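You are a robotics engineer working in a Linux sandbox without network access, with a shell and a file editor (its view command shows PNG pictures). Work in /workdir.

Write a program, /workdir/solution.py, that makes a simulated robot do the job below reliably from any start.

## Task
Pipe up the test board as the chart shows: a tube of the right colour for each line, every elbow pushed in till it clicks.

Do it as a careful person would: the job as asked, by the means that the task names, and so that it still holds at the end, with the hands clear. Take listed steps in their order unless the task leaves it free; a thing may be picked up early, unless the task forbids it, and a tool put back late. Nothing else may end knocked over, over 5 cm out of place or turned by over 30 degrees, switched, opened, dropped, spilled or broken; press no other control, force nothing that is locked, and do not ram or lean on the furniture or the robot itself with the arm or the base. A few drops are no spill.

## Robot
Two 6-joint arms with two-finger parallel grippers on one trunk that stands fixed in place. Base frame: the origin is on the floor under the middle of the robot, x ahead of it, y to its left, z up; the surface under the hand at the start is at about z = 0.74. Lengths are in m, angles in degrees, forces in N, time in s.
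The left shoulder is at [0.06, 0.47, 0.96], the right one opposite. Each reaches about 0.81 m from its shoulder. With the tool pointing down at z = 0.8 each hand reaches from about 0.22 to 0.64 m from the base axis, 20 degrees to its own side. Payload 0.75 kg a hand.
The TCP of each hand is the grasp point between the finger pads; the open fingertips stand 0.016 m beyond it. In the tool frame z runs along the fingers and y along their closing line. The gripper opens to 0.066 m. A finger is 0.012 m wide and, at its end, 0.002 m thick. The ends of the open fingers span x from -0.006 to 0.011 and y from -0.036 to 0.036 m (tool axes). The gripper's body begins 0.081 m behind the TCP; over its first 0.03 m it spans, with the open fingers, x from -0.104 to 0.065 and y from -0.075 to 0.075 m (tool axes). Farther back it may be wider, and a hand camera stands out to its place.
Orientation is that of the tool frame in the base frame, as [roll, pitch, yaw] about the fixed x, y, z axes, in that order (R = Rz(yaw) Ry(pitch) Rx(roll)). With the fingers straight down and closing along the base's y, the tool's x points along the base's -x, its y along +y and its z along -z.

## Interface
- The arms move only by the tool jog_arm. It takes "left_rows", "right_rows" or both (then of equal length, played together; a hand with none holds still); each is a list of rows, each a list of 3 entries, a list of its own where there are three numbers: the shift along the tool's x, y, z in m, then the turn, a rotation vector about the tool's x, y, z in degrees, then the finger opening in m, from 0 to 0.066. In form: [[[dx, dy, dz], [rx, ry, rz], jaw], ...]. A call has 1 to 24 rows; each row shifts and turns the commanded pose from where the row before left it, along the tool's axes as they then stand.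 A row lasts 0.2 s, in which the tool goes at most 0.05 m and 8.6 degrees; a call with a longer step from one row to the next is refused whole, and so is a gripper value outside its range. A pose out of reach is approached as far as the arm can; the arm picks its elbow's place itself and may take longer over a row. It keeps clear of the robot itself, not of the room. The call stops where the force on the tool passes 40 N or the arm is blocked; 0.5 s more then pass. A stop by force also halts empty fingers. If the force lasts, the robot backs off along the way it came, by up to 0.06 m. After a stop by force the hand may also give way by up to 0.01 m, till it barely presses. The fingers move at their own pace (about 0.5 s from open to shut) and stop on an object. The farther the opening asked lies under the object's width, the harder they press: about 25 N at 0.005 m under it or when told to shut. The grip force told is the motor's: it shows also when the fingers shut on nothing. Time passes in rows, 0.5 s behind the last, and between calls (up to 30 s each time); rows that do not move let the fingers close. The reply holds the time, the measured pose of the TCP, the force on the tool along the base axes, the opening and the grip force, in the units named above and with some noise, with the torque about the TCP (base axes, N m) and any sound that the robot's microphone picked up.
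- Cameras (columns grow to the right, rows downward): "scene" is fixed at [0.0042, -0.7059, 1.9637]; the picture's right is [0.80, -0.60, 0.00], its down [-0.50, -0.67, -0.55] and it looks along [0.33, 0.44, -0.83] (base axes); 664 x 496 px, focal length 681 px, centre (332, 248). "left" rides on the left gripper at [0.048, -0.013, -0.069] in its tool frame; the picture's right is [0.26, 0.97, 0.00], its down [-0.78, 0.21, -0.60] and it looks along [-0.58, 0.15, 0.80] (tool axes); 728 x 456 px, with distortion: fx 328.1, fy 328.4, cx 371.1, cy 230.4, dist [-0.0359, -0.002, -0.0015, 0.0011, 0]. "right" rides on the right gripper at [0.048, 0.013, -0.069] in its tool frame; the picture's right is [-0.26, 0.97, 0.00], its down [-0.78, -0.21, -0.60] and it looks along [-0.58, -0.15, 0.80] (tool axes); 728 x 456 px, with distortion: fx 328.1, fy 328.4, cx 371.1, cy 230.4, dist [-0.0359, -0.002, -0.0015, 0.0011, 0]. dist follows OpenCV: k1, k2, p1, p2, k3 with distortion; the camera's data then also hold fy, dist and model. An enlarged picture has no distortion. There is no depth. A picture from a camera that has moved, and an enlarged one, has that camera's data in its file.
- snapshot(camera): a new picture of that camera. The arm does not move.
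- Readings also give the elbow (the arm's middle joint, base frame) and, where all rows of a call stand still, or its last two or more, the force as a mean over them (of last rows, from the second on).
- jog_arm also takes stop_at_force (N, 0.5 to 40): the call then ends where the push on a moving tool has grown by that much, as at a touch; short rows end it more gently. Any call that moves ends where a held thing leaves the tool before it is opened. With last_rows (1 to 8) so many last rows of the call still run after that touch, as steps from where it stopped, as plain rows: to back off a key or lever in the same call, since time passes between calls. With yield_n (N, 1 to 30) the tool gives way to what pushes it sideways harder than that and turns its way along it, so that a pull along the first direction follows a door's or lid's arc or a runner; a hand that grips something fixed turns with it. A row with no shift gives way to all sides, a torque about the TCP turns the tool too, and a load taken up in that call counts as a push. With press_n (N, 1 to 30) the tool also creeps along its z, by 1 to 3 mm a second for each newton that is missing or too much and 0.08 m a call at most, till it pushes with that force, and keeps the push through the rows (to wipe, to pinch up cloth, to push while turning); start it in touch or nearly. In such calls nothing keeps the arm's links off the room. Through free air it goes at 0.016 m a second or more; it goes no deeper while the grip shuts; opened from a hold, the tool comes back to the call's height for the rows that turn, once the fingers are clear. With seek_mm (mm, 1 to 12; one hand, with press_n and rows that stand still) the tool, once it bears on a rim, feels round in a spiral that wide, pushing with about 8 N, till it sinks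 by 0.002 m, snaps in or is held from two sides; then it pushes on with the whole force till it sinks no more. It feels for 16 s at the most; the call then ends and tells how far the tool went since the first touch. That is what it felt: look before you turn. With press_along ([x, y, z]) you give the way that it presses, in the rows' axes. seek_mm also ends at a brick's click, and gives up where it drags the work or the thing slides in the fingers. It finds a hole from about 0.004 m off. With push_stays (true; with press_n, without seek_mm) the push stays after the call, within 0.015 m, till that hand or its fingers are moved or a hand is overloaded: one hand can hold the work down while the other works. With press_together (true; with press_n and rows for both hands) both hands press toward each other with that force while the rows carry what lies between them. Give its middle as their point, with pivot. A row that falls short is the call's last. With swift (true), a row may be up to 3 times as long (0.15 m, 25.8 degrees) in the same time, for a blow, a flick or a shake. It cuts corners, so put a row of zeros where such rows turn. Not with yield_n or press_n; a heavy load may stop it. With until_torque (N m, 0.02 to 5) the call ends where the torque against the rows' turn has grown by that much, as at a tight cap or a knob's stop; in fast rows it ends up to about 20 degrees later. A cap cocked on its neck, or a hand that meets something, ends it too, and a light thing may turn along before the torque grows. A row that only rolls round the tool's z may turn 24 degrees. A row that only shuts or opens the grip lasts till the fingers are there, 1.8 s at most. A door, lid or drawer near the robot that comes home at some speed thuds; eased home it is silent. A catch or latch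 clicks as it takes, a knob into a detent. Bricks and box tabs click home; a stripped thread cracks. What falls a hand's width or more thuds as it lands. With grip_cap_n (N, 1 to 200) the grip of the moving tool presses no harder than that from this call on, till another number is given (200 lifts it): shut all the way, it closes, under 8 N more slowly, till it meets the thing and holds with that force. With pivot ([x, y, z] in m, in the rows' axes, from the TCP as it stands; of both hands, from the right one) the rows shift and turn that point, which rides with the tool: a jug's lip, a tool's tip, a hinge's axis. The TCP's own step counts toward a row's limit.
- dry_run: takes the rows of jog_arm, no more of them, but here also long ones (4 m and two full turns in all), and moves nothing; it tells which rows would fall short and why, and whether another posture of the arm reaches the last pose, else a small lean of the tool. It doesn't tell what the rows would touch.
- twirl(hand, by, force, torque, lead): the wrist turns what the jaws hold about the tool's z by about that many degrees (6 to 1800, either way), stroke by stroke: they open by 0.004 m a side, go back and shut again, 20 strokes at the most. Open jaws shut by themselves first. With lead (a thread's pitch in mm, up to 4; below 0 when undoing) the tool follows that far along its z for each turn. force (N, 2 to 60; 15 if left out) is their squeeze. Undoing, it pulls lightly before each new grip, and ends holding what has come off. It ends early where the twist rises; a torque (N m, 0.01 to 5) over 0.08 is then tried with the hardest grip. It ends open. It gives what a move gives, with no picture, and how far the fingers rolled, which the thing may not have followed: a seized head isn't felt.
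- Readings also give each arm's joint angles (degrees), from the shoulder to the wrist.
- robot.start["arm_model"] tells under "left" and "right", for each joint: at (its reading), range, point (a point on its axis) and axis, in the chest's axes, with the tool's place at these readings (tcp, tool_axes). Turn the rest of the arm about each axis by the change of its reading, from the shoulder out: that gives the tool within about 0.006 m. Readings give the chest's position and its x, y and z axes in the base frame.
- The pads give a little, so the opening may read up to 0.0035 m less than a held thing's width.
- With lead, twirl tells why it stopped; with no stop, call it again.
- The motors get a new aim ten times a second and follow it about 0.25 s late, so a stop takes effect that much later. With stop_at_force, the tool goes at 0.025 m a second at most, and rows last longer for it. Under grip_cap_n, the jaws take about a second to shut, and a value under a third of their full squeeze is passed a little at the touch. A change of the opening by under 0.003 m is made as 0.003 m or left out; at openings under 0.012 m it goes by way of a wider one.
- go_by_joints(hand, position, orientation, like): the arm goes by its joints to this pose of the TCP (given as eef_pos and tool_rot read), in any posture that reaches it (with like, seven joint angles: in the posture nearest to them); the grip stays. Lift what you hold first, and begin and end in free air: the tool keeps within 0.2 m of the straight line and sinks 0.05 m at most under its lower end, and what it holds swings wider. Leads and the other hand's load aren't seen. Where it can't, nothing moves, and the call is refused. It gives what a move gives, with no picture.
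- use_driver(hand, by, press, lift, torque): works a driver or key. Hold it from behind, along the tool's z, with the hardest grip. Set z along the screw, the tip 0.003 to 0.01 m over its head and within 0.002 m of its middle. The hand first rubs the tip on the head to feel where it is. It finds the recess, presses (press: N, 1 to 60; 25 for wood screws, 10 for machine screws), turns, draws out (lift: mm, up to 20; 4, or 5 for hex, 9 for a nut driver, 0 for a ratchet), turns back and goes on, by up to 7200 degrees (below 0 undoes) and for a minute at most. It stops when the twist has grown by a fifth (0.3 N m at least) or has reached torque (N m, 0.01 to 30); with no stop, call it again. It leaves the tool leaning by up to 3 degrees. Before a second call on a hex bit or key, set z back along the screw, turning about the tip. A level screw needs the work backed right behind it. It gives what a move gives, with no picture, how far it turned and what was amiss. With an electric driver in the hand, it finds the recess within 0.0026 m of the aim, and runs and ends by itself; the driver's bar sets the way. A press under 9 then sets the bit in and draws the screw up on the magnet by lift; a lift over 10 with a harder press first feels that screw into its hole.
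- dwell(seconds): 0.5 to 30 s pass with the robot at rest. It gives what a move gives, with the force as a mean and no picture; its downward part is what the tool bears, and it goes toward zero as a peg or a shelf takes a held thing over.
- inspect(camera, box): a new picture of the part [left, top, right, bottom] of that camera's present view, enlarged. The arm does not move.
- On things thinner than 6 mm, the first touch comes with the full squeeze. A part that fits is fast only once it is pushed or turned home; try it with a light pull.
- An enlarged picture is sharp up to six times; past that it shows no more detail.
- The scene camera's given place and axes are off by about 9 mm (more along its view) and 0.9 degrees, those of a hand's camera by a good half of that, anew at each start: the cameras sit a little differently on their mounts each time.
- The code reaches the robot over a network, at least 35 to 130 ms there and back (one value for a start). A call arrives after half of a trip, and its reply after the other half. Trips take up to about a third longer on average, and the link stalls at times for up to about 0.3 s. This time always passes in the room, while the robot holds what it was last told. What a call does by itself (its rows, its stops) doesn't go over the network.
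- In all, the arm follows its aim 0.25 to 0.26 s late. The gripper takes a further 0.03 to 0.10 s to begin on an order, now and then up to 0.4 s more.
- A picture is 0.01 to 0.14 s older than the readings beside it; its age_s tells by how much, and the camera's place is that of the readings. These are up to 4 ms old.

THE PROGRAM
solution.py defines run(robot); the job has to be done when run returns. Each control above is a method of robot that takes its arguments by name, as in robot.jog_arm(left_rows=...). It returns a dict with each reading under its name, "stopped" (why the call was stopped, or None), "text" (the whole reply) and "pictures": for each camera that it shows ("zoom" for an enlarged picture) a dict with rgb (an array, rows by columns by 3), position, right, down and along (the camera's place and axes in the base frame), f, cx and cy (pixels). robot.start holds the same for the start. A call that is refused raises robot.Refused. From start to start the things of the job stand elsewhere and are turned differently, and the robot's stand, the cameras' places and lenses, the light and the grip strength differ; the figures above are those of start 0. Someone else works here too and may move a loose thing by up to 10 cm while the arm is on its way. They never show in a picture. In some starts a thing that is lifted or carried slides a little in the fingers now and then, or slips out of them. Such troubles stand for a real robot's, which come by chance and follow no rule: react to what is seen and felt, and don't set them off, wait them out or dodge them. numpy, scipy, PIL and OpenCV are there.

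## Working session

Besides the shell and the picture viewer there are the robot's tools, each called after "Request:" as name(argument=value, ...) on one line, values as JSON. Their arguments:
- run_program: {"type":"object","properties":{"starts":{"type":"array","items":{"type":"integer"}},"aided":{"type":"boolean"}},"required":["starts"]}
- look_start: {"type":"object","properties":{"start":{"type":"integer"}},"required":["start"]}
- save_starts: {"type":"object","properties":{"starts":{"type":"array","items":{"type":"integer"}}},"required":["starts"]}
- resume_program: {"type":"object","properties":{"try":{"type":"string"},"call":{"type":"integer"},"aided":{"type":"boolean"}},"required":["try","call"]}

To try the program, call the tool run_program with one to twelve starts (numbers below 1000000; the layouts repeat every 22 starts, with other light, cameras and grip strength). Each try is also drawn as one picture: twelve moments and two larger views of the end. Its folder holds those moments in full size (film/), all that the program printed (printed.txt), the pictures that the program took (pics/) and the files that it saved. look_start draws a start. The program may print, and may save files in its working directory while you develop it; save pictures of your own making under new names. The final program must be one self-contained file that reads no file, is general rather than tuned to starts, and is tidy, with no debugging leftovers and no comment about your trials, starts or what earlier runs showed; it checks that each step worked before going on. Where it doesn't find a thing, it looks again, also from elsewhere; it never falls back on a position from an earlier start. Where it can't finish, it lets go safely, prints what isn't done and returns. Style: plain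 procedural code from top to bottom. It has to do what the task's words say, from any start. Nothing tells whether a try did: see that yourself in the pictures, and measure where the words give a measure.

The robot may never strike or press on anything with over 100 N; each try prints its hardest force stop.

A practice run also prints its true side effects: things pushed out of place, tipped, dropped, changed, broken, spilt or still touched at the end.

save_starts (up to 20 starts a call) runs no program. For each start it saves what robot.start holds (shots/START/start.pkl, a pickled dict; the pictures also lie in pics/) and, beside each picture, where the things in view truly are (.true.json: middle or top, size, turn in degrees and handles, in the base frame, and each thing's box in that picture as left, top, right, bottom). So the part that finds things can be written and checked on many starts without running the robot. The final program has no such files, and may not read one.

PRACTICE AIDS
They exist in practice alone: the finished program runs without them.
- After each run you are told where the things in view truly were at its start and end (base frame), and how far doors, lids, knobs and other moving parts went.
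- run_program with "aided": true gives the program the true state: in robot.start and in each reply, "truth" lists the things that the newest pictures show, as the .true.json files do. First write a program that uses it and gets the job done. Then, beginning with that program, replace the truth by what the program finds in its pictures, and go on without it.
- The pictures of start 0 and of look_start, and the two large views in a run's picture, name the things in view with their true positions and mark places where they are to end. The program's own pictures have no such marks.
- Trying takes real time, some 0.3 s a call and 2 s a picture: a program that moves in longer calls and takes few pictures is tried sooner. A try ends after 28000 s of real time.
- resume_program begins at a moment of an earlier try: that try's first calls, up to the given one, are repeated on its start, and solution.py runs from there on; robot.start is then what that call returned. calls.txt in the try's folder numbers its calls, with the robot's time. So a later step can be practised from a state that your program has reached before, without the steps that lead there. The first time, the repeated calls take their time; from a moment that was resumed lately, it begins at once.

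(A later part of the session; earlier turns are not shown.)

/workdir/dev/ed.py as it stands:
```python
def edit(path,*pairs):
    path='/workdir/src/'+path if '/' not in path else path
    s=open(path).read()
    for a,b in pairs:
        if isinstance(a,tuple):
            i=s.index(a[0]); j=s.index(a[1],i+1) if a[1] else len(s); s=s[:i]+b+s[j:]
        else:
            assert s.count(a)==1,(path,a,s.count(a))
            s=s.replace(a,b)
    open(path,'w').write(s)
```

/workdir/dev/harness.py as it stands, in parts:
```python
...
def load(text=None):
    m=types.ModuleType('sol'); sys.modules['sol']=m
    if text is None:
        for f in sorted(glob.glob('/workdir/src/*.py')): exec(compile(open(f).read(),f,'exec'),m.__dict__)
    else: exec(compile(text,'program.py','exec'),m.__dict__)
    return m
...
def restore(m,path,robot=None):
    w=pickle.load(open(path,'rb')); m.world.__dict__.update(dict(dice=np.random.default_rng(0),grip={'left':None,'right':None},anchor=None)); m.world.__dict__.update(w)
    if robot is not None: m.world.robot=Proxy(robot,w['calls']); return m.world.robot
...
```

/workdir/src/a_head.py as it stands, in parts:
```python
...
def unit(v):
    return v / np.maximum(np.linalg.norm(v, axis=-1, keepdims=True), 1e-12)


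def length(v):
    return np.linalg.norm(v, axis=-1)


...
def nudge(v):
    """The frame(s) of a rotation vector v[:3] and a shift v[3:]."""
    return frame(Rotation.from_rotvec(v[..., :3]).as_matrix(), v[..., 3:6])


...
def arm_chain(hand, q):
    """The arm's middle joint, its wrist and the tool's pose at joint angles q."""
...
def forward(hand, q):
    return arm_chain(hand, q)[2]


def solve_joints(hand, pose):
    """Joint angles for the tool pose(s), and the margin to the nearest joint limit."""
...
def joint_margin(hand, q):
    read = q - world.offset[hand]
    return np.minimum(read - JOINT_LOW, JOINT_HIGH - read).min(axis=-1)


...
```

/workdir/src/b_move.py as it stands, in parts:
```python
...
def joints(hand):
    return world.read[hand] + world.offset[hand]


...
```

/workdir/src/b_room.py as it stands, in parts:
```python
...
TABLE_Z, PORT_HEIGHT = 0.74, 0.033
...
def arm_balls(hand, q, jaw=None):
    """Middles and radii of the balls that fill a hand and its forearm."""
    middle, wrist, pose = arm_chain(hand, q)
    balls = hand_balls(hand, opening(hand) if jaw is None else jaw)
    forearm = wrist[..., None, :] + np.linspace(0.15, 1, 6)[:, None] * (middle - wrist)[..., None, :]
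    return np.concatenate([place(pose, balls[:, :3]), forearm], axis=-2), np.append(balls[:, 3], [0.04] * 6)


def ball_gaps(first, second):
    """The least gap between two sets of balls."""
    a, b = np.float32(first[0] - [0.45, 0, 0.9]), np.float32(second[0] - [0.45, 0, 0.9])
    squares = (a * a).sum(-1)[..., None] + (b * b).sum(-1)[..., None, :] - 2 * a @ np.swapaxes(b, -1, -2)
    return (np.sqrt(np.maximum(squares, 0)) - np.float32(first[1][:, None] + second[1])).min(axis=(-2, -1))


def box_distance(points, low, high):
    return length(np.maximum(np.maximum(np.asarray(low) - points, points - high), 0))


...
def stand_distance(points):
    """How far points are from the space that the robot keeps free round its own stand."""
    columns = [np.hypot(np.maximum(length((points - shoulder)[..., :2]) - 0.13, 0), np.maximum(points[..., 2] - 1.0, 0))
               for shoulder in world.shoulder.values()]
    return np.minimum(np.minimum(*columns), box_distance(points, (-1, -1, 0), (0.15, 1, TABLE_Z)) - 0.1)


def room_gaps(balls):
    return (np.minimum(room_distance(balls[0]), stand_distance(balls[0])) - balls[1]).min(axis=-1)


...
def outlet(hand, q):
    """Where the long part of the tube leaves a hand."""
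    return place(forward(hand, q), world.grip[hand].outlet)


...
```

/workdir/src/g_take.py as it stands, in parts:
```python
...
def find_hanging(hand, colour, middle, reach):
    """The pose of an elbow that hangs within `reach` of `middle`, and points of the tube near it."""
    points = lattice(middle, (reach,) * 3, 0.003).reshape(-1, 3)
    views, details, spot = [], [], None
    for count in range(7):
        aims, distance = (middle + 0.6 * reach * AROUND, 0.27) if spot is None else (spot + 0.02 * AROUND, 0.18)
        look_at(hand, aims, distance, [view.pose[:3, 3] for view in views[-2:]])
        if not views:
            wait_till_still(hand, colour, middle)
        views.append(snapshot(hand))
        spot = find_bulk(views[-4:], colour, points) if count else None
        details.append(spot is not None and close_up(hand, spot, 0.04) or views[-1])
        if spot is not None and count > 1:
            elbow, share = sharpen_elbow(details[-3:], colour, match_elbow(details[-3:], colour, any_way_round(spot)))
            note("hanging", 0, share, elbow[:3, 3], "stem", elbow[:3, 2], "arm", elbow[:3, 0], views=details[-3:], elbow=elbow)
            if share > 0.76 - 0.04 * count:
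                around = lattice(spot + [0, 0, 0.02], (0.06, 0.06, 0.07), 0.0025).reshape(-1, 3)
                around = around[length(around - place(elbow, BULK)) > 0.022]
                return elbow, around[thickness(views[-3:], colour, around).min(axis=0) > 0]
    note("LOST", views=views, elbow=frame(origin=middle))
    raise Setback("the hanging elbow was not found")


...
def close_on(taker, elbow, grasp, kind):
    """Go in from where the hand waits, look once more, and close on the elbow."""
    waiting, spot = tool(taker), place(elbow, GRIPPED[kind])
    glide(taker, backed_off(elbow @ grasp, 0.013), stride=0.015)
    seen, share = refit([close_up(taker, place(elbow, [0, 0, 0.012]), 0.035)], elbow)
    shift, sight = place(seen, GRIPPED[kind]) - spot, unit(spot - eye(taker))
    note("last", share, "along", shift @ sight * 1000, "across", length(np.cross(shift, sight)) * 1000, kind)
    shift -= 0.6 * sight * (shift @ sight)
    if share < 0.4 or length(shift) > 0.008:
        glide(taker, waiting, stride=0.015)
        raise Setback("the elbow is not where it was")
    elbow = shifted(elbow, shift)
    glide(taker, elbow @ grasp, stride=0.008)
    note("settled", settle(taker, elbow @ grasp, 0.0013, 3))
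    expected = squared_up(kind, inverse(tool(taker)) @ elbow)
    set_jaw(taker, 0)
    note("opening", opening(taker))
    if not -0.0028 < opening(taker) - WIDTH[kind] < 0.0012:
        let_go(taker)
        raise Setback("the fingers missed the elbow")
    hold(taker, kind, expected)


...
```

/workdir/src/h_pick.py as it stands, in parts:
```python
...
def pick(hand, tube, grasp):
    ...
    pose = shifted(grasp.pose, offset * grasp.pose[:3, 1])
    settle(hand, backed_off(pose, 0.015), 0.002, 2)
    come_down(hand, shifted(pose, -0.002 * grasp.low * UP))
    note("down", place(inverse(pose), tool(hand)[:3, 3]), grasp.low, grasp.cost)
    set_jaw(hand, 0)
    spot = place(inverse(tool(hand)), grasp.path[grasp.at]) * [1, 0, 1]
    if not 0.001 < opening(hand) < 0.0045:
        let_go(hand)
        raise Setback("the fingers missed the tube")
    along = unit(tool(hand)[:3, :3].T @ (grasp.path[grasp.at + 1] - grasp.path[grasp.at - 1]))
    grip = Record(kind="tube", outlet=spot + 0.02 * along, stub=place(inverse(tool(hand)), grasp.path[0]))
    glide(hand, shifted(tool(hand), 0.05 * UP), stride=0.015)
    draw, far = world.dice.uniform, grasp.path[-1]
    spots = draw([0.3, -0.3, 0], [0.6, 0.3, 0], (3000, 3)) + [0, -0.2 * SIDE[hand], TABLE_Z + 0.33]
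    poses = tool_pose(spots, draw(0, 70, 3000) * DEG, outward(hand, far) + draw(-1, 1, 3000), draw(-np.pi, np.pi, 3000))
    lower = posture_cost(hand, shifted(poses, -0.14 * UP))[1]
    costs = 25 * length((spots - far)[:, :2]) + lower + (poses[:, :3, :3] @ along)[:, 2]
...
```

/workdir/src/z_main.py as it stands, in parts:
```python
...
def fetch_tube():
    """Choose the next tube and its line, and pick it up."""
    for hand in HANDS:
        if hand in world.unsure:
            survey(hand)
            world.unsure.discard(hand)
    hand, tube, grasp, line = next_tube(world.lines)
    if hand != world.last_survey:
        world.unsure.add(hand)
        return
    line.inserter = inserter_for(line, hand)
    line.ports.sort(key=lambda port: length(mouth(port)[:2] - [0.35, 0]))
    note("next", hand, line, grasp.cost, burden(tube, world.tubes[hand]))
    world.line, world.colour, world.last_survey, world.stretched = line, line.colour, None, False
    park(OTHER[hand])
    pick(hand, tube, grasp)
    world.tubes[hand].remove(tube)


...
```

Request:
run_program(starts=[0,1,2,3,4,5,6,7,8,13], aided=true)

```text
start 0: the program ran to its end; ended at 2178 s after 1331 calls; force stops 0; side effects: tb blue2 a is still touched; picture: runs/034_start0/film.png
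truly, at the start (base frame, m): blue air tube middle [0.59, 0.162, 0.755]; blue elbow middle [0.464, 0.187, 0.747], turned -103.0 degrees; blue elbow middle [0.702, 0.181, 0.747], turned 42.0 degrees; blue air tube middle [0.623, -0.318, 0.755]; blue elbow middle [0.51, -0.368, 0.746], turned -91.0 degrees; blue elbow middle [0.713, -0.34, 0.748], turned -103.0 degrees; blue air tube middle [0.485, 0.333, 0.743]; blue elbow middle [0.365, 0.323, 0.746], turned -82.0 degrees; blue elbow middle [0.588, 0.337, 0.747], turned -123.0 degrees; yellow air tube middle [0.415, 0.147, 0.751]; yellow elbow middle [0.34, 0.103, 0.751], turned -102.0 degrees; yellow elbow middle [0.541, 0.141, 0.746], turned 57.0 degrees; yellow air tube middle [0.535, -0.459, 0.744]; yellow elbow middle [0.409, -0.478, 0.747], turned -74.0 degrees; yellow elbow middle [0.586, -0.426, 0.746], turned -85.0 degrees; red air tube middle [0.641, 0.212, 0.753]
truly, at the end (base frame, m): blue air tube middle [0.528, -0.04, 0.79]; blue elbow middle [0.495, 0.031, 0.778], turned -26.0 degrees; blue elbow middle [0.508, -0.134, 0.778], turned -99.0 degrees; blue air tube middle [0.539, 0.009, 0.791]; blue elbow middle [0.44, 0.029, 0.778], turned -61.0 degrees; blue elbow middle [0.576, -0.03, 0.778], turned -44.0 degrees; blue air tube middle [0.345, 0.052, 1.03]; blue elbow middle [0.366, 0.07, 1.088], turned -45.0 degrees; blue elbow middle [0.335, 0.042, 0.918], turned -42.0 degrees; yellow air tube middle [0.476, -0.024, 0.782]; yellow elbow middle [0.43, -0.072, 0.778], turned -106.0 degrees; yellow elbow middle [0.507, -0.032, 0.778], turned -63.0 degrees; yellow air tube middle [0.513, -0.146, 0.783]; yellow elbow middle [0.429, -0.112, 0.777], turned -129.0 degrees; yellow elbow middle [0.578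, -0.182, 0.778], turned -20.0 degrees; red air tube middle [0.554, -0.124, 0.782]
ended by Setback('the right arm finds no free way')
filled 12 mishaps 6 calls 1331 real 2211

start 1: the program ran to its end; ended at 728 s after 427 calls; force stops 0; side effects: tb blue2 is still touched; picture: runs/034_start1/film.png
truly, at the start (base frame, m): blue air tube middle [0.482, 0.238, 0.757]; blue elbow middle [0.388, 0.217, 0.754], turned -129.0 degrees; blue elbow middle [0.485, 0.264, 0.747], turned 73.0 degrees; blue air tube middle [0.439, -0.252, 0.744]; blue elbow middle [0.38, -0.297, 0.747], turned -112.0 degrees; blue elbow middle [0.499, -0.204, 0.747], turned 43.0 degrees; blue air tube middle [0.459, 0.359, 0.757]; blue elbow middle [0.423, 0.397, 0.746], turned -18.0 degrees; blue elbow middle [0.508, 0.383, 0.747], turned -13.0 degrees; yellow air tube middle [0.342, 0.223, 0.751]; yellow elbow middle [0.285, 0.199, 0.749], turned 138.0 degrees; yellow elbow middle [0.462, 0.191, 0.746], turned 97.0 degrees; yellow air tube middle [0.36, -0.339, 0.743]; yellow elbow middle [0.276, -0.353, 0.747], turned -45.0 degrees; yellow elbow middle [0.482, -0.316, 0.746], turned -152.0 degrees; red air tube middle [0.464, 0.282, 0.748]
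truly, at the end (base frame, m): blue air tube middle [0.482, 0.238, 0.757]; blue elbow middle [0.388, 0.217, 0.754], turned -129.0 degrees; blue elbow middle [0.485, 0.264, 0.747], turned 76.0 degrees; blue air tube middle [0.439, -0.252, 0.744]; blue elbow middle [0.38, -0.297, 0.747], turned -117.0 degrees; blue elbow middle [0.499, -0.204, 0.747], turned 40.0 degrees; blue air tube middle [0.499, 0.365, 1.006]; blue elbow middle [0.512, 0.402, 1.048], turned -168.0 degrees; blue elbow middle [0.521, 0.363, 0.893], turned 13.0 degrees; yellow air tube middle [0.342, 0.223, 0.751]; yellow elbow middle [0.285, 0.199, 0.749], turned 138.0 degrees; yellow elbow middle [0.462, 0.191, 0.746], turned 97.0 degrees; yellow air tube middle [0.469, -0.015, 0.786]; yellow elbow middle [0.528, -0.082, 0.778], turned -19.0 degrees; yellow elbow middle [0.38, -0.007, 0.778], turned -77.0 degrees; red air tube middle [0.464, 0.282, 0.748]
ended by ValueError('The truth value of an array with more than one element is ambiguous. Use a.any() or a.all()')
filled 4 mishaps 0 calls 427 real 681

start 2: the program ran to its end; ended at 1239 s after 761 calls; force stops 0; side effects: tb blue1 b is still touched; picture: runs/034_start2/film.png
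truly, at the start (base frame, m): blue air tube middle [0.43, 0.203, 0.751]; blue elbow middle [0.378, 0.173, 0.746], turned -151.0 degrees; blue elbow middle [0.489, 0.214, 0.747], turned -160.0 degrees; blue air tube middle [0.375, -0.302, 0.753]; blue elbow middle [0.256, -0.32, 0.748], turned -168.0 degrees; blue elbow middle [0.458, -0.329, 0.748], turned -112.0 degrees; blue air tube middle [0.431, 0.357, 0.745]; blue elbow middle [0.329, 0.361, 0.747], turned 130.0 degrees; blue elbow middle [0.533, 0.392, 0.747], turned -37.0 degrees; yellow air tube middle [0.379, 0.119, 0.747]; yellow elbow middle [0.305, 0.068, 0.756], turned -97.0 degrees; yellow elbow middle [0.481, 0.173, 0.746], turned -120.0 degrees; yellow air tube middle [0.503, -0.365, 0.755]; yellow elbow middle [0.416, -0.391, 0.746], turned 130.0 degrees; yellow elbow middle [0.631, -0.351, 0.748], turned -26.0 degrees; red air tube middle [0.523, 0.254, 0.755]
truly, at the end (base frame, m): blue air tube middle [0.43, 0.203, 0.751]; blue elbow middle [0.378, 0.173, 0.746], turned -151.0 degrees; blue elbow middle [0.489, 0.214, 0.747], turned -160.0 degrees; blue air tube middle [0.452, -0.003, 0.858]; blue elbow middle [0.441, 0.07, 0.778], turned 166.0 degrees; blue elbow middle [0.425, -0.038, 0.916], turned 152.0 degrees; blue air tube middle [0.431, 0.357, 0.745]; blue elbow middle [0.329, 0.361, 0.747], turned 130.0 degrees; blue elbow middle [0.533, 0.392, 0.747], turned -37.0 degrees; yellow air tube middle [0.436, 0.016, 0.785]; yellow elbow middle [0.458, 0.018, 0.778], turned -66.0 degrees; yellow elbow middle [0.38, -0.019, 0.777], turned -82.0 degrees; yellow air tube middle [0.443, -0.074, 0.783]; yellow elbow middle [0.528, -0.132, 0.778], turned -16.0 degrees; yellow elbow middle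 [0.369, -0.054, 0.778], turned 51.0 degrees; red air tube middle [0.461, -0.066, 0.779]
ended by Setback('no way to take the elbow was found')
filled 7 mishaps 6 calls 761 real 1292

start 3: the program ran to its end; ended at 557 s after 345 calls; force stops 0; side effects: tb red5 a is still touched; picture: runs/034_start3/film.png
truly, at the start (base frame, m): blue air tube middle [0.366, 0.219, 0.754]; blue elbow middle [0.267, 0.232, 0.753], turned -97.0 degrees; blue elbow middle [0.495, 0.209, 0.746], turned 166.0 degrees; blue air tube middle [0.64, -0.257, 0.743]; blue elbow middle [0.588, -0.142, 0.746], turned -179.0 degrees; blue elbow middle [0.624, -0.33, 0.747], turned 141.0 degrees; blue air tube middle [0.632, 0.353, 0.747]; blue elbow middle [0.513, 0.352, 0.747], turned 127.0 degrees; blue elbow middle [0.675, 0.383, 0.748], turned 177.0 degrees; yellow air tube middle [0.391, 0.128, 0.744]; yellow elbow middle [0.284, 0.112, 0.746], turned -151.0 degrees; yellow elbow middle [0.491, 0.158, 0.746], turned -92.0 degrees; yellow air tube middle [0.402, -0.384, 0.755]; yellow elbow middle [0.353, -0.372, 0.746], turned 150.0 degrees; yellow elbow middle [0.525, -0.387, 0.746], turned -180.0 degrees; red air tube middle [0.462, 0.323, 0.751]
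truly, at the end (base frame, m): blue air tube middle [0.366, 0.219, 0.754]; blue elbow middle [0.267, 0.232, 0.753], turned -97.0 degrees; blue elbow middle [0.495, 0.209, 0.746], turned 166.0 degrees; blue air tube middle [0.64, -0.257, 0.743]; blue elbow middle [0.588, -0.142, 0.746], turned -179.0 degrees; blue elbow middle [0.624, -0.33, 0.747], turned 141.0 degrees; blue air tube middle [0.638, 0.358, 0.746]; blue elbow middle [0.517, 0.352, 0.747], turned 127.0 degrees; blue elbow middle [0.682, 0.388, 0.748], turned 171.0 degrees; yellow air tube middle [0.391, 0.128, 0.744]; yellow elbow middle [0.284, 0.112, 0.746], turned -151.0 degrees; yellow elbow middle [0.491, 0.158, 0.746], turned -92.0 degrees; yellow air tube middle [0.444, -0.069, 0.79]; yellow elbow middle [0.527, -0.132, 0.778], turned -14.0 degrees; yellow elbow middle [0.369, -0.054, 0.778], turned 49.0 degrees; red air tube middle [0.447, 0.075, 1.029]
ended by Setback('no way to take the elbow was found')
filled 2 mishaps 6 calls 345 real 531

start 4: the program ran to its end; ended at 993 s after 571 calls; force stops 0; side effects: tb yellow3 a is still touched; picture: runs/034_start4/film.png
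truly, at the start (base frame, m): blue air tube middle [0.566, 0.197, 0.756]; blue elbow middle [0.442, 0.226, 0.748], turned 109.0 degrees; blue elbow middle [0.694, 0.178, 0.746], turned 120.0 degrees; blue air tube middle [0.373, -0.321, 0.752]; blue elbow middle [0.253, -0.322, 0.747], turned -76.0 degrees; blue elbow middle [0.499, -0.318, 0.748], turned 76.0 degrees; blue air tube middle [0.446, 0.309, 0.744]; blue elbow middle [0.373, 0.275, 0.746], turned 115.0 degrees; blue elbow middle [0.493, 0.296, 0.747], turned -140.0 degrees; yellow air tube middle [0.467, 0.135, 0.746]; yellow elbow middle [0.355, 0.172, 0.747], turned 74.0 degrees; yellow elbow middle [0.589, 0.09, 0.747], turned -53.0 degrees; yellow air tube middle [0.399, -0.419, 0.743]; yellow elbow middle [0.288, -0.411, 0.747], turned 88.0 degrees; yellow elbow middle [0.49, -0.366, 0.746], turned -92.0 degrees; red air tube middle [0.379, 0.282, 0.756]
truly, at the end (base frame, m): blue air tube middle [0.566, 0.197, 0.756]; blue elbow middle [0.442, 0.226, 0.749], turned 108.0 degrees; blue elbow middle [0.694, 0.178, 0.746], turned 114.0 degrees; blue air tube middle [0.373, -0.321, 0.752]; blue elbow middle [0.253, -0.322, 0.747], turned -76.0 degrees; blue elbow middle [0.499, -0.318, 0.748], turned 76.0 degrees; blue air tube middle [0.447, 0.309, 0.744]; blue elbow middle [0.373, 0.275, 0.746], turned 115.0 degrees; blue elbow middle [0.495, 0.296, 0.747], turned 142.0 degrees; yellow air tube middle [0.438, -0.053, 1.012]; yellow elbow middle [0.416, -0.083, 1.086], turned 148.0 degrees; yellow elbow middle [0.441, -0.05, 0.883], turned 161.0 degrees; yellow air tube middle [0.442, -0.072, 0.794]; yellow elbow middle [0.526, -0.131, 0.778], turned -5.0 degrees; yellow elbow middle [0.37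, -0.054, 0.778], turned 44.0 degrees; red air tube middle [0.504, -0.086, 0.791]
ended by Setback('the right arm finds no free way')
filled 4 mishaps 6 calls 571 real 1037

start 5: the program ran to its end; ended at 628 s after 359 calls; force stops 1, the hardest at 44 N; side effects: tb blue2 a is still touched; tb blue2 b is still touched; tb blue2 a does not stay where it was left; picture: runs/034_start5/film.png
truly, at the start (base frame, m): blue air tube middle [0.334, 0.198, 0.746]; blue elbow middle [0.255, 0.213, 0.746], turned -99.0 degrees; blue elbow middle [0.424, 0.248, 0.747], turned -62.0 degrees; blue air tube middle [0.525, -0.388, 0.75]; blue elbow middle [0.41, -0.374, 0.749], turned -75.0 degrees; blue elbow middle [0.604, -0.326, 0.747], turned 58.0 degrees; blue air tube middle [0.437, 0.339, 0.759]; blue elbow middle [0.375, 0.277, 0.746], turned 96.0 degrees; blue elbow middle [0.487, 0.303, 0.746], turned 43.0 degrees; yellow air tube middle [0.366, 0.142, 0.743]; yellow elbow middle [0.277, 0.114, 0.748], turned 152.0 degrees; yellow elbow middle [0.481, 0.169, 0.746], turned 93.0 degrees; yellow air tube middle [0.434, -0.375, 0.746]; yellow elbow middle [0.365, -0.386, 0.746], turned 99.0 degrees; yellow elbow middle [0.51, -0.367, 0.746], turned -83.0 degrees; red air tube middle [0.438, 0.265, 0.766]
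truly, at the end (base frame, m): blue air tube middle [0.334, 0.198, 0.746]; blue elbow middle [0.255, 0.213, 0.746], turned -99.0 degrees; blue elbow middle [0.424, 0.248, 0.747], turned -62.0 degrees; blue air tube middle [0.525, -0.388, 0.75]; blue elbow middle [0.41, -0.374, 0.749], turned -75.0 degrees; blue air tube middle [0.426, 0.163, 0.82]; blue elbow middle [0.454, 0.09, 0.803], turned -41.0 degrees; blue elbow middle [0.352, 0.182, 0.875], turned 137.0 degrees; yellow air tube middle [0.366, 0.142, 0.743]; yellow elbow middle [0.277, 0.114, 0.748], turned 152.0 degrees; yellow elbow middle [0.481, 0.169, 0.746], turned 93.0 degrees; yellow air tube middle [0.434, -0.375, 0.746]; yellow elbow middle [0.51, -0.367, 0.746], turned -83.0 degrees; red air tube middle [0.34, 0.187, 0.76]; red elbow middle [0.246, 0.268, 0.749], turned 140.0 degrees; red elbow middle [0.377, 0.088, 0.775], turned -49.0 degrees
ended by Setback('no way was found to port 2')
filled 0 mishaps 6 calls 359 real 590

start 6: the program ran to its end; ended at 1674 s after 1058 calls; force stops 4, the hardest at 43 N; side effects: tb blue0 a is still touched; tb blue1 a is still touched; tb blue1 b is still touched; picture: runs/034_start6/film.png
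truly, at the start (base frame, m): blue air tube middle [0.574, 0.23, 0.768]; blue elbow middle [0.461, 0.228, 0.746], turned -8.0 degrees; blue elbow middle [0.604, 0.217, 0.746], turned -25.0 degrees; blue air tube middle [0.502, -0.3, 0.753]; blue elbow middle [0.375, -0.325, 0.746], turned -158.0 degrees; blue elbow middle [0.631, -0.285, 0.76], turned -95.0 degrees; blue air tube middle [0.436, 0.41, 0.743]; blue elbow middle [0.313, 0.386, 0.746], turned 20.0 degrees; blue elbow middle [0.54, 0.388, 0.747], turned -124.0 degrees; yellow air tube middle [0.451, 0.156, 0.743]; yellow elbow middle [0.39, 0.146, 0.749], turned -43.0 degrees; yellow elbow middle [0.48, 0.144, 0.746], turned -102.0 degrees; yellow air tube middle [0.377, -0.371, 0.743]; yellow elbow middle [0.284, -0.411, 0.749], turned 167.0 degrees; yellow elbow middle [0.5, -0.373, 0.751], turned 162.0 degrees; red air tube middle [0.574, 0.356, 0.75]
truly, at the end (base frame, m): blue air tube middle [0.538, 0.068, 0.795]; blue elbow middle [0.448, 0.079, 0.777], turned -63.0 degrees; blue elbow middle [0.581, -0.01, 0.748], turned -63.0 degrees; blue air tube middle [0.48, 0.036, 0.799]; blue elbow middle [0.479, -0.055, 0.809], turned -109.0 degrees; blue elbow middle [0.46, 0.081, 0.808], turned -68.0 degrees; blue air tube middle [0.436, 0.41, 0.743]; blue elbow middle [0.313, 0.386, 0.746], turned 21.0 degrees; blue elbow middle [0.54, 0.387, 0.747], turned -126.0 degrees; yellow air tube middle [0.451, 0.156, 0.743]; yellow elbow middle [0.39, 0.146, 0.749], turned -43.0 degrees; yellow elbow middle [0.48, 0.144, 0.746], turned -102.0 degrees; yellow air tube middle [0.462, -0.077, 0.784]; yellow elbow middle [0.527, -0.132, 0.778], turned -12.0 degrees; yellow elbow middle [0.379, -0.062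, 0.778], turned -130.0 degrees; red air tube middle [0.466, -0.063, 0.788]
ended by Setback('no way was found to port 2')
filled 6 mishaps 6 calls 1058 real 1724

start 7: the program ran to its end; ended at 1618 s after 1031 calls; force stops 1, the hardest at 40 N; side effects: tb blue2 is still touched; picture: runs/034_start7/film.png
truly, at the start (base frame, m): blue air tube middle [0.465, 0.164, 0.749]; blue elbow middle [0.426, 0.127, 0.746], turned 165.0 degrees; blue elbow middle [0.536, 0.165, 0.747], turned -138.0 degrees; blue air tube middle [0.412, -0.343, 0.756]; blue elbow middle [0.287, -0.331, 0.749], turned 98.0 degrees; blue elbow middle [0.541, -0.338, 0.747], turned 92.0 degrees; blue air tube middle [0.58, 0.341, 0.743]; blue elbow middle [0.456, 0.329, 0.746], turned -106.0 degrees; blue elbow middle [0.678, 0.354, 0.748], turned -21.0 degrees; yellow air tube middle [0.501, 0.1, 0.744]; yellow elbow middle [0.41, 0.088, 0.746], turned 112.0 degrees; yellow elbow middle [0.607, 0.068, 0.754], turned 70.0 degrees; yellow air tube middle [0.507, -0.412, 0.753]; yellow elbow middle [0.414, -0.43, 0.747], turned 109.0 degrees; yellow elbow middle [0.616, -0.395, 0.765], turned 90.0 degrees; red air tube middle [0.504, 0.247, 0.76]
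truly, at the end (base frame, m): blue air tube middle [0.465, 0.164, 0.749]; blue elbow middle [0.426, 0.127, 0.746], turned 166.0 degrees; blue elbow middle [0.536, 0.165, 0.747], turned -138.0 degrees; blue air tube middle [0.534, -0.044, 0.799]; blue elbow middle [0.497, 0.029, 0.778], turned -54.0 degrees; blue elbow middle [0.508, -0.134, 0.778], turned -100.0 degrees; blue air tube middle [0.6, 0.381, 0.98]; blue elbow middle [0.61, 0.32, 1.059], turned -148.0 degrees; blue elbow middle [0.609, 0.408, 0.883], turned -166.0 degrees; yellow air tube middle [0.501, 0.1, 0.744]; yellow elbow middle [0.41, 0.088, 0.746], turned 112.0 degrees; yellow elbow middle [0.607, 0.068, 0.754], turned 70.0 degrees; yellow air tube middle [0.527, -0.137, 0.785]; yellow elbow middle [0.577, -0.181, 0.778], turned -9.0 degrees; yellow elbow middle [0.429, -0.112, 0.778], turned -126.0 degrees; red air tube middle [0.513, -0.119, 0.778]
ended by ValueError('The truth value of an array with more than one element is ambiguous. Use a.any() or a.all()')
filled 8 mishaps 0 calls 1031 real 1628

start 8: the program ran to its end; ended at 1080 s after 642 calls; force stops 0; side effects: tb yellow3 b is still touched; picture: runs/034_start8/film.png
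truly, at the start (base frame, m): blue air tube middle [0.564, 0.249, 0.756]; blue elbow middle [0.44, 0.215, 0.747], turned -83.0 degrees; blue elbow middle [0.667, 0.23, 0.746], turned 74.0 degrees; blue air tube middle [0.483, -0.281, 0.762]; blue elbow middle [0.385, -0.312, 0.749], turned -35.0 degrees; blue elbow middle [0.49, -0.299, 0.755], turned 79.0 degrees; blue air tube middle [0.443, 0.386, 0.743]; blue elbow middle [0.315, 0.374, 0.747], turned 120.0 degrees; blue elbow middle [0.53, 0.414, 0.751], turned 69.0 degrees; yellow air tube middle [0.454, 0.142, 0.756]; yellow elbow middle [0.374, 0.168, 0.746], turned -109.0 degrees; yellow elbow middle [0.49, 0.168, 0.746], turned 9.0 degrees; yellow air tube middle [0.416, -0.391, 0.748]; yellow elbow middle [0.328, -0.415, 0.746], turned 141.0 degrees; yellow elbow middle [0.52, -0.394, 0.746], turned 40.0 degrees; red air tube middle [0.474, 0.268, 0.761]
truly, at the end (base frame, m): blue air tube middle [0.564, 0.249, 0.756]; blue elbow middle [0.44, 0.215, 0.747], turned -83.0 degrees; blue elbow middle [0.667, 0.23, 0.746], turned 74.0 degrees; blue air tube middle [0.483, -0.281, 0.762]; blue elbow middle [0.385, -0.312, 0.749], turned -35.0 degrees; blue elbow middle [0.49, -0.299, 0.755], turned 79.0 degrees; blue air tube middle [0.443, 0.386, 0.743]; blue elbow middle [0.315, 0.374, 0.747], turned 120.0 degrees; blue elbow middle [0.53, 0.414, 0.751], turned 69.0 degrees; yellow air tube middle [0.323, 0.096, 1.053]; yellow elbow middle [0.321, 0.089, 0.939], turned -20.0 degrees; yellow elbow middle [0.313, 0.084, 1.096], turned 6.0 degrees; yellow air tube middle [0.462, -0.069, 0.783]; yellow elbow middle [0.527, -0.132, 0.778], turned -3.0 degrees; yellow elbow middle [0.379, -0.062, 0.777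], turned -124.0 degrees; red air tube middle [0.474, 0.268, 0.761]
ended by Setback('the right arm finds no free way')
filled 2 mishaps 6 calls 642 real 1077

start 13: the program ran to its end; ended at 969 s after 599 calls; force stops 0; side effects: tb blue0 is still touched; picture: runs/034_start13/film.png
truly, at the start (base frame, m): blue air tube middle [0.471, 0.208, 0.759]; blue elbow middle [0.388, 0.146, 0.746], turned 36.0 degrees; blue elbow middle [0.467, 0.247, 0.746], turned -48.0 degrees; blue air tube middle [0.477, -0.296, 0.746]; blue elbow middle [0.411, -0.286, 0.747], turned -92.0 degrees; blue elbow middle [0.51, -0.333, 0.751], turned 150.0 degrees; blue air tube middle [0.403, 0.307, 0.746]; blue elbow middle [0.277, 0.272, 0.747], turned -174.0 degrees; blue elbow middle [0.52, 0.309, 0.746], turned 88.0 degrees; yellow air tube middle [0.452, 0.162, 0.743]; yellow elbow middle [0.454, 0.146, 0.749], turned 22.0 degrees; yellow elbow middle [0.503, 0.197, 0.746], turned -55.0 degrees; yellow air tube middle [0.352, -0.394, 0.754]; yellow elbow middle [0.251, -0.354, 0.747], turned 117.0 degrees; yellow elbow middle [0.469, -0.43, 0.746], turned 79.0 degrees; red air tube middle [0.438, 0.218, 0.767]
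truly, at the end (base frame, m): blue air tube middle [0.341, 0.289, 0.998]; blue elbow middle [0.398, 0.255, 1.049], turned 84.0 degrees; blue elbow middle [0.325, 0.274, 0.889], turned -153.0 degrees; blue air tube middle [0.477, -0.296, 0.746]; blue elbow middle [0.411, -0.286, 0.747], turned -91.0 degrees; blue elbow middle [0.51, -0.333, 0.751], turned 151.0 degrees; blue air tube middle [0.403, 0.307, 0.746]; blue elbow middle [0.277, 0.272, 0.747], turned -174.0 degrees; blue elbow middle [0.52, 0.309, 0.746], turned 88.0 degrees; yellow air tube middle [0.451, 0.162, 0.743]; yellow elbow middle [0.454, 0.142, 0.747], turned -13.0 degrees; yellow elbow middle [0.503, 0.197, 0.746], turned -55.0 degrees; yellow air tube middle [0.477, -0.139, 0.805]; yellow elbow middle [0.528, -0.182, 0.778], turned -16.0 degrees; yellow elbow middle [0.379, -0.112, 0.778], turned -126.0 degrees; red air tube middle [0.484, -0.145, 0.792]
ended by ValueError('The truth value of an array with more than one element is ambiguous. Use a.any() or a.all()')
filled 6 mishaps 0 calls 599 real 964
```

```bash
cd /workdir; Q=1 python3 dev/sum.py 034 | sed 's/no way to take the elbow was found/NOTAKE/g; s/ arm finds no free way/ NOWAY/g; s/the hanging elbow was not found/NOTFOUND/g; s/the fingers missed the/missed/g; s/the elbow is not where it was/MOVED/g; s/no way was found to/NOWAY/g'
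```

```text
034_start0  121 l:red[A,UP]r  274 r:yellow[AUX,C]r  435 r:green[B,DOWN]r <495 {'left hand out of reach, approached as far as the> <<496 a pose was out of reach>> <<551 missed elbow>>  639 l:blue[2,P]r  772 l:yellow[OUT,X]r <812 LOST > <<812 NOTFOUND>> <<866 the right NOWAY>>  988 r:blue[3,G]r  1154 l:blue[IN,1]r <1250 {'left hand out of reach, approached as far as the> <<1251 a pose was out of reach>> <<1268 the right NOWAY>> <<1287 the right NOWAY>> <<1303 the right NOWAY>> <<1317 the right NOWAY>> <<1331 the right NOWAY>>  !!sol.Setback: the right NOWAY
034_start1  102 r:green[DOWN,B]l  236 r:yellow[AUX,C]r  415 l:blue[P,2]l  !!ValueError: The truth value of an array with more than one element is ambiguous. Use a.any() or a.al
034_start2  154 l:red[A,UP]r SNAP(3/19)  294 r:yellow[AUX,C]r  470 l:yellow[OUT,X]r <<530 NOWAY look at the elbow>>  631 r:blue[2,P]l <<740 NOTAKE>> <<744 NOTAKE>> <<748 NOTAKE>> <<752 NOTAKE>> <<757 NOTAKE>> <<761 NOTAKE>>  !!sol.Setback: NOTAKE
034_start3  105 r:yellow[AUX,C]r  258 l:red[A,UP]r <<269 missed tube>>  286 l:red[A,UP]r <<323 NOTAKE>> <<329 the right NOWAY>> <<333 NOTAKE>> <<337 NOTAKE>> <<341 NOTAKE>> <<345 NOTAKE>>  !!sol.Setback: NOTAKE
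034_start4  121 l:red[A,UP]r  297 r:yellow[AUX,C]r  458 l:yellow[OUT,X]r <<547 the right NOWAY>> <<552 the right NOWAY>> <<557 the right NOWAY>> <<561 NOTAKE>> <<566 the right NOWAY>> <<571 the right NOWAY>>  !!sol.Setback: the right NOWAY
034_start5  119 l:red[A,UP]r <131 {'stopped': 'stopped in row 8 (left hand): the for> <<131 stopped in row 8 (left hand): the force on the tool passed i>>  170 l:blue[2,P]r <<268 missed elbow>> <<281 the left NOWAY>> <<316 missed elbow>> <358 {'right hand out of reach, approached as far as th> <<359 a pose was out of reach>> <<359 NOWAY port 2>> <<359 NOWAY port 2>> <<359 NOWAY port 2>> <<359 NOWAY port 2>> <<359 NOWAY port 2>>  !!sol.Setback: NOWAY port 2
034_start6  105 r:yellow[AUX,C]r <<239 the left NOWAY>> <249 {'left hand out of reach, approached as far as the> <<250 a pose was out of reach>>  335 r:green[B,DOWN]r  526 l:red[A,UP]r  709 l:blue[2,P]r <844 {'stopped': 'stopped in row 5 (right hand): the fo> <<844 stopped in row 5 (right hand): the force on the tool passed >> <<844 the tube slipped out of the right hand>> <850 {'stopped': 'stopped in row 3 (left hand): the hel> <<850 stopped in row 3 (left hand): the held thing left the tool; >> <<850 the tube slipped out of the left hand>>  866 r:blue[2,P]l <931 LOST > <<931 NOTFOUND>> <955 LOST > <<955 NOTFOUND>> <977 LOST > <<977 NOTFOUND>> <1035 {'stopped': 'stopped in row 3 (left hand): the for> <<1035 stopped in row 3 (left hand): the force on the tool passed i>> <1047 {'stopped': 'stopped in row 3 (left hand): the for> <<1047 stopped in row 3 (left hand): the force on the tool passed i>> <1058 {'stopped': 'stopped in row 4 (left hand): the for> <<1058 stopped in row 4 (left hand): the force on the tool passed i>> <<1058 NOWAY port 2>> <<1058 NOWAY port 2>> <<1058 NOWAY port 2>>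  !!sol.Setback: NOWAY port 2
034_start7  120 l:red[A,UP]r <194 {'left hand out of reach, approached as far as the> <<195 a pose was out of reach>> <<208 the left NOWAY>> SNAP(4/25)  327 r:yellow[AUX,C]r <<419 missed elbow>>  512 r:blue[2,P]r  683 r:green[B,DOWN]r <724 LOST > <<724 NOTFOUND>> <<747 missed elbow>> <781 LOST > <<781 NOTFOUND>> <807 LOST > <<807 NOTFOUND>> <<837 the left NOWAY>> <<845 a pose is out of reach>> <943 {'stopped': 'stopped in row 6 (right hand): the fo> <<943 stopped in row 6 (right hand): the force on the tool passed >>  1018 l:blue[3,G]r  !!ValueError: The truth value of an array with more than one element is ambiguous. Use a.any() or a.al
034_start8  103 r:yellow[AUX,C]r <<143 missed elbow>> <<281 missed elbow>>  388 l:yellow[OUT,X]r <<502 the right NOWAY>> <<535 the right NOWAY>> <<570 the right NOWAY>> <571 {'left hand out of reach, approached as far as the> <<572 a pose was out of reach>> <<608 the right NOWAY>> <<642 the right NOWAY>>  !!sol.Setback: the right NOWAY
034_start13  119 l:red[A,UP]r  263 r:green[B,DOWN]r  440 r:yellow[AUX,C]r  587 l:blue[2,P]r  !!ValueError: The truth value of an array with more than one element is ambiguous. Use a.any() or a.al
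```

```bash
cd /workdir && grep -h "out of reach, app" runs/034*/log.txt | sed 's/hand out of reach, approached as far as the arm can//' | cut -c1-170; cat > tmp/t.py <<'E'
from harness import *
m=load(); D=m.DEG
for d in sorted(glob.glob('runs/034_*')):
    restore(m,d+'/end.pkl'); w=m.world
    f=open(d+'/rec.pkl','rb'); R=[]
    while True:
        try: R.append(pickle.load(f))
        except EOFError: break
    for i,r in enumerate(R):
        for k,v in r['r'].items():
            if 'out of reach' in k:
                h=k.split()[0]; q=np.delete(r['r'][h+'_joint angles'],2)*D
                c,rad=m.arm_balls(h,q+w.offset[h],0.02); g=m.stand_distance(c)-rad
                print(d[-7:],r['n'],h,(q/D).round(0),r['r'][h+'_eef_pos'],'stand',g.min().round(3),g.argmin()-m.FINGER_BALLS,'rows',len(r['kw'][h+'_rows']))
                n=R[i+1]; print('    next: cmd-read',((n['cmd'][h]-q)/D).round(1),'after',((R[i+2]['cmd'][h]-np.delete(n['r'][h+'_joint angles'],2)*D)/D).round(1)) if i+2<len(R) else 0
E
dev/py tmp/t.py
```

```text
[495 809s]    reply: {'left ': "row 3 (row 3: the arm would meet the robot's body; short by 0.011 m and 7.0 degrees)"}
[1250 2032s]    reply: {'left ': "row 7 (row 7: the arm would meet the robot's body; short by 0.012 m and 7.0 degrees)"}
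[358 627s]    reply: {'right ': 'row 8 (row 8: joint 2 at its end (1 is at the shoulder); short by 0.004 m and 1.0 degrees)'}
[249 414s]    reply: {'left ': "row 4 (row 4: the arm would meet the robot's body; short by 0.029 m and 7.0 degrees)"}
[194 346s]    reply: {'left ': 'row 8 (row 8: the arm would meet the other arm; short by 0.009 m and 3.0 degrees)'}
[571 958s]    reply: {'left ': "row 13 (row 13: the arm would meet the robot's body; short by 0.008 m and 2.0 degrees)"}
_start0 495 left [109. -17. 132. -56.  77.  24.] [0.1353, 0.1942, 1.0215] stand 0.077 10 rows 16
    next: cmd-read [-0.  0. -0.  0. -0.  0.] after [-0.2  0.1 -1.  -0.8 -0.2  0.6]
_start0 1250 left [109.  14. 126. -68.  71. 132.] [0.1217, 0.1156, 0.9112] stand 0.043 10 rows 13
    next: cmd-read [ 0.   0.   0.1 -0.1 -0.1  0. ] after [-0.1 -1.3 -0.5 -0.6 -0.1 -0.1]
_start5 358 right [56. 70. 20. -4. 69. 18.] [0.4539, 0.0803, 0.8249] stand 0.133 22 rows 13
Traceback (most recent call last):
  File "/workdir/tmp/t.py", line 15, in <module>
    n=R[i+1]; print('    next: cmd-read',((n['cmd'][h]-q)/D).round(1),'after',((R[i+2]['cmd'][h]-np.delete(n['r'][h+'_joint angles'],2)*D)/D).round(1)) if i+2<len(R) else 0
      ~^^^^^
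IndexError: list index out of range
```

```bash
cd /workdir && sed -i '/next: cmd-read/d' tmp/t.py && cat >> tmp/t.py <<'E'
                rows=r['kw'][h+'_rows']; T=m.forward(h,r['cmd'][h]); k=int(v.split()[1])
                for row in rows[:k]: T=T@m.nudge(np.r_[np.array(row[1])*D,row[0]])
                q2=m.solve_joints(h,T)[0]; mid,wr,_=m.arm_chain(h,q2); c,rad=m.arm_balls(h,q2,0.02); o=m.OTHER[h]; qo=np.delete(r['r'][o+'_joint angles'],2)*D
                print('      wanted',(q2/D).round(0),'wrist',wr.round(2),'z',T[:3,2].round(2),'x',T[:3,0].round(2),'stand',(m.stand_distance(c)-rad).min().round(3),'other',m.ball_gaps((c,rad),m.arm_balls(o,qo,0.02)).round(3),'offset',(w.offset[h]/D).round(1))
E
dev/py tmp/t.py
```

```text
_start0 495 left [109. -17. 132. -56.  77.  24.] [0.1353, 0.1942, 1.0215] stand 0.077 10 rows 16
      wanted [113. -19. 135. -61.  77.  25.] wrist [-0.03  0.26  1.13] z [ 0.78 -0.33 -0.53] x [ 0.37  0.93 -0.04] stand 0.072 other 0.21 offset [ 0.5 -0.1  0.2  0.7 -2.2 -0.4]
_start0 1250 left [109.  14. 126. -68.  71. 132.] [0.1217, 0.1156, 0.9112] stand 0.043 10 rows 13
      wanted [112.  14. 128. -75.  70. 133.] wrist [-0.06  0.18  1.  ] z [ 0.83 -0.36 -0.43] x [-0.35  0.27 -0.9 ] stand 0.043 other 0.169 offset [ 0.5 -0.1  0.2  0.7 -2.2 -0.4]
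_start5 358 right [56. 70. 20. -4. 69. 18.] [0.4539, 0.0803, 0.8249] stand 0.133 22 rows 13
      wanted [56. 71. 18. -4. 70. 18.] wrist [0.4  0.03 1.  ] z [ 0.26  0.26 -0.93] x [-0.74 -0.57 -0.36] stand 0.131 other 0.028 offset [ 0.2  0.3 -0.4 -1.6 -0.9 -2. ]
_start6 249 left [109.  13. 105. -56.  87. 149.] [0.1008, 0.0892, 0.9909] stand 0.13 -45 rows 24
      wanted [114.   5. 112. -55.  83. 149.] wrist [-0.08  0.15  1.12] z [ 0.8  -0.18 -0.57] x [-0.59 -0.38 -0.71] stand 0.144 other 0.146 offset [-0.4  0.  -0.4  1.8 -0.1  1.9]
_start7 194 left [ 102.   40.   80.  -98.   92. -105.] [0.1461, -0.0676, 1.0339] stand 0.085 12 rows 24
      wanted [ 103.   39.   78.  -99.   91. -104.] wrist [-0.05 -0.02  1.02] z [ 0.95 -0.27  0.14] x [-0.28 -0.6   0.75] stand 0.095 other 0.009 offset [ 2.3  0.1  0.1 -5.4 -2.   0.6]
_start8 571 left [109.   3. 124. -68.  82.  92.] [0.1366, 0.1355, 0.9993] stand 0.116 9 rows 14
      wanted [110.   4. 122. -69.  82.  93.] wrist [-0.05  0.17  1.08] z [ 0.9  -0.22 -0.37] x [-0.17  0.61 -0.77] stand 0.127 other 0.149 offset [-0.1 -0.1 -0.1  3.7 -2.5  6.6]
```

```bash
cd /workdir && cat > tmp/e.py <<'E'
from ed import edit
edit('b_room.py',('''    return np.minimum(np.minimum(*columns), box_distance(points, (-1, -1, 0), (0.15, 1, TABLE_Z)) - 0.1)''',
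'''    return np.minimum.reduce(columns + [box_distance(points, (-1, -1, 0), (0.15, 1, TABLE_Z)) - 0.1,
                                        box_distance(points, (-1, -0.35, 0), (-0.05, 0.35, 2))])'''))
edit('z_main.py',('    world.tubes[hand].remove(tube)\n','    world.tubes[hand] = [other for other in world.tubes[hand] if other is not tube]\n'))
E
dev/py tmp/e.py; cat > dev/fake.py <<'E'
"""Offline stand-in: the arms follow exactly, pictures are not taken."""
from harness import *
class Fake:
    n=0; steps=0; quiet=False
    def say(s,*a):
        if not s.quiet: print('    ',*a)
def offline(m,cp):
    restore(m,cp); w=m.world; w.robot=Fake(); w.span=m.SPAN
    def follow(paths,**o):
        for h,p in paths.items(): w.read[h]=p[-1]-w.offset[h]
    def set_jaw(h,x): w.jaw[h]=x; w.reply[h+'_opening']=x
    m.follow=follow; m.set_jaw=set_jaw
    return w
def why(m,post,jaws={}):
    w=m.world; both={h:post.get(h,m.joints(h)) for h in m.HANDS}; out={}
    b={h:m.arm_balls(h,both[h],jaws.get(h)) for h in m.HANDS}
    out['arms']=m.ball_gaps(b['left'],b['right'])
    for h in m.HANDS: out['room'+h[0]]=m.room_gaps(b[h]); out['jm'+h[0]]=m.joint_margin(h,both[h])
    hs=[h for h in m.HANDS if w.grip[h]]; ends=[m.outlet(h,both[h]) for h in hs]
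    if hs:
        hangs=len(ends)==1 and w.anchor is None
        if len(ends)==1: ends.append(ends[0]+w.hanging if hangs else w.anchor)
        sh=np.linspace(0,1,24); ch=ends[1]-ends[0]; tube=ends[0][...,None,:]+sh[:,None]*ch[...,None,:],0.004+0.015*sh*hangs
        for h in m.HANDS: out['tube'+h[0]]=m.ball_gaps(tube,b[h])
        for h,way in zip(hs,(1,-1)): out['cone'+h[0]]=np.sum(way*m.unit(ch)*m.forward(h,both[h])[...,:3,2],axis=-1)
        out['span']=m.room_gaps(tube) if hangs else m.length(ch)
    return out
def show(d): return ' '.join(f'{k}={float(np.min(v)):.3f}' for k,v in d.items())
E
python3 dev/sum.py 034 | grep -E "NOWAY|no way|no free" | sed 's/no way to take the elbow was found/NOTAKE/g; s/ arm finds no free way/ NOWAY/g; s/the hanging elbow was not found/NOTFOUND/g; s/the fingers missed the/missed/g; s/the elbow is not where it was/MOVED/g; s/no way was found to/NOWAY/g; s/hand out of reach, approached as far as the//g' | cut -c1-420
```

```text
  772 l:yellow[OUT,X]r |786t- <812 LOST > <<812 NOTFOUND>> |812t- h.65 h.81 |854-b h.82 <<866 the right NOWAY>> |866-b h.71 h.75 |902sb SNAP(1/3) |919s-a |935-ba SNAP(1/6) |953-- |953-- {l b4} |970-- {r b6} 
  1154 l:blue[IN,1]r |1167t- h.71 h.80 h.56 h.69 h.74 |1243-b <1250 {'left > <<1251 a pose was out of reach>> |1251-b h.38 h.79 <<1268 the right NOWAY>> |1268-b h.86 <<1287 the right NOWAY>> |1287-b h.74 <<1303 the right NOWAY>> |1303-b h.76 <<1317 the right NOWAY>> |1317-b h.78 <<1331 the right NOWAY>> 
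  !!sol.Setback: the right NOWAY
  470 l:yellow[OUT,X]r |481t- h.72 |504-b h.68 h.67 <<530 NOWAY look at the elbow>> |530-b h.72 |558sb SNAP(1/4) |577s-a |594-ba SNAP(1/9) |614-- |614-- {r g3 b4} 
  631 r:blue[2,P]l |644-t h.59 h.74 |681b- h.81 h.85 |719bs SNAP(1/6) |736-sa <<740 NOTAKE>> |740-sa <<744 NOTAKE>> |744-sa <<748 NOTAKE>> |748-sa <<752 NOTAKE>> |752-sa <<757 NOTAKE>> |757-sa <<761 NOTAKE>> 
  !!sol.Setback: NOTAKE
  286 l:red[A,UP]r |297t- h.74 |319-b <<323 NOTAKE>> |323-b <<329 the right NOWAY>> |329-b <<333 NOTAKE>> |333-b <<337 NOTAKE>> |337-b <<341 NOTAKE>> |341-b <<345 NOTAKE>> 
  !!sol.Setback: NOTAKE
  458 l:yellow[OUT,X]r |472t- h.71 h.78 h.77 |541-b <<547 the right NOWAY>> |547-b <<552 the right NOWAY>> |552-b <<557 the right NOWAY>> |557-b <<561 NOTAKE>> |561-b <<566 the right NOWAY>> |566-b <<571 the right NOWAY>> 
  !!sol.Setback: the right NOWAY
  170 l:blue[2,P]r |184t- h.76 |213-b h.54 h.49 h.62 h.42 h.68 <<268 missed elbow>> |268-b h.69 <<281 the left NOWAY>> |281-b h.48 h.25 h.56 h.77 <<316 missed elbow>> |316-b h.62 h.86 |345sb <358 {'right hand out of reach, approached as far as th> <<359 a pose was out of reach>> |359sb <<359 NOWAY port 2>> |359sb <<359 NOWAY port 2>> |359sb <<359 NOWAY port 2>> |359sb <<359 NOWAY port 2>> |359sb <<359 NOWAY port 2>> 
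  !!sol.Setback: NOWAY port 2
  105 r:yellow[AUX,C]r |118-t h.72 |150s- |165-b h.58 h.87 h.72 <<239 the left NOWAY>> |239-b <249 {'left > <<250 a pose was out of reach>> |250-b h.79 |270sb SNAP(1/4) |288s-a |303-ba SNAP(1/5) |318-- |318-- {r g-1 g-12 b5} 
  866 r:blue[2,P]l |878-t h.54 h.76 |904b- h.20 h.12 h.17 h.21 h.30 <931 LOST > <<931 NOTFOUND>> |931b- h.23 h.12 <955 LOST > <<955 NOTFOUND>> |955b- h.23 h.26 <977 LOST > <<977 NOTFOUND>> |977b- h.38 h.78 h.84 |1023bs SNAP(0/0) <1035 {'stopped': 'stopped in row 3 (left hand): the for> <<1035 stopped in row 3 (left hand): the force on the tool passed i>> |1035bs <1047 {'stopped': 'stopped in row 3 (left hand): the fo
  !!sol.Setback: NOWAY port 2
  120 l:red[A,UP]r |132t- h.74 |159-b h.75 h.86 <194 {'left > <<195 a pose was out of reach>> |195-b h.84 <<208 the left NOWAY>> |208-b h.76 |229sb SNAP(1/5) |247s-a |262-ba SNAP(4/25) |311-- |311-- {r y6 g-2 b6} 
  683 r:green[B,DOWN]r |696-t h.36 <724 LOST > <<724 NOTFOUND>> |724-t h.69 <<747 missed elbow>> |747-t h.33 <781 LOST > <<781 NOTFOUND>> |781-t h.31 <807 LOST > <<807 NOTFOUND>> |807-t h.69 |832s- <<837 the left NOWAY>> |837s- <<845 a pose is out of reach>> |845s- |861-b h.67 h.75 |919sb <943 {'stopped': 'stopped in row 6 (right hand): the fo> <<943 stopped in row 6 (right hand): the force on the tool passed >> |943
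  388 l:yellow[OUT,X]r |400t- h.49 h.59 h.60 h.55 h.53 h.52 h.71 |467-b h.76 <<502 the right NOWAY>> |502-b h.90 <<535 the right NOWAY>> |535-b h.74 <<570 the right NOWAY>> |570-b <571 {'left > <<572 a pose was out of reach>> |572-b h.85 <<608 the right NOWAY>> |608-b h.89 <<642 the right NOWAY>> 
  !!sol.Setback: the right NOWAY
```

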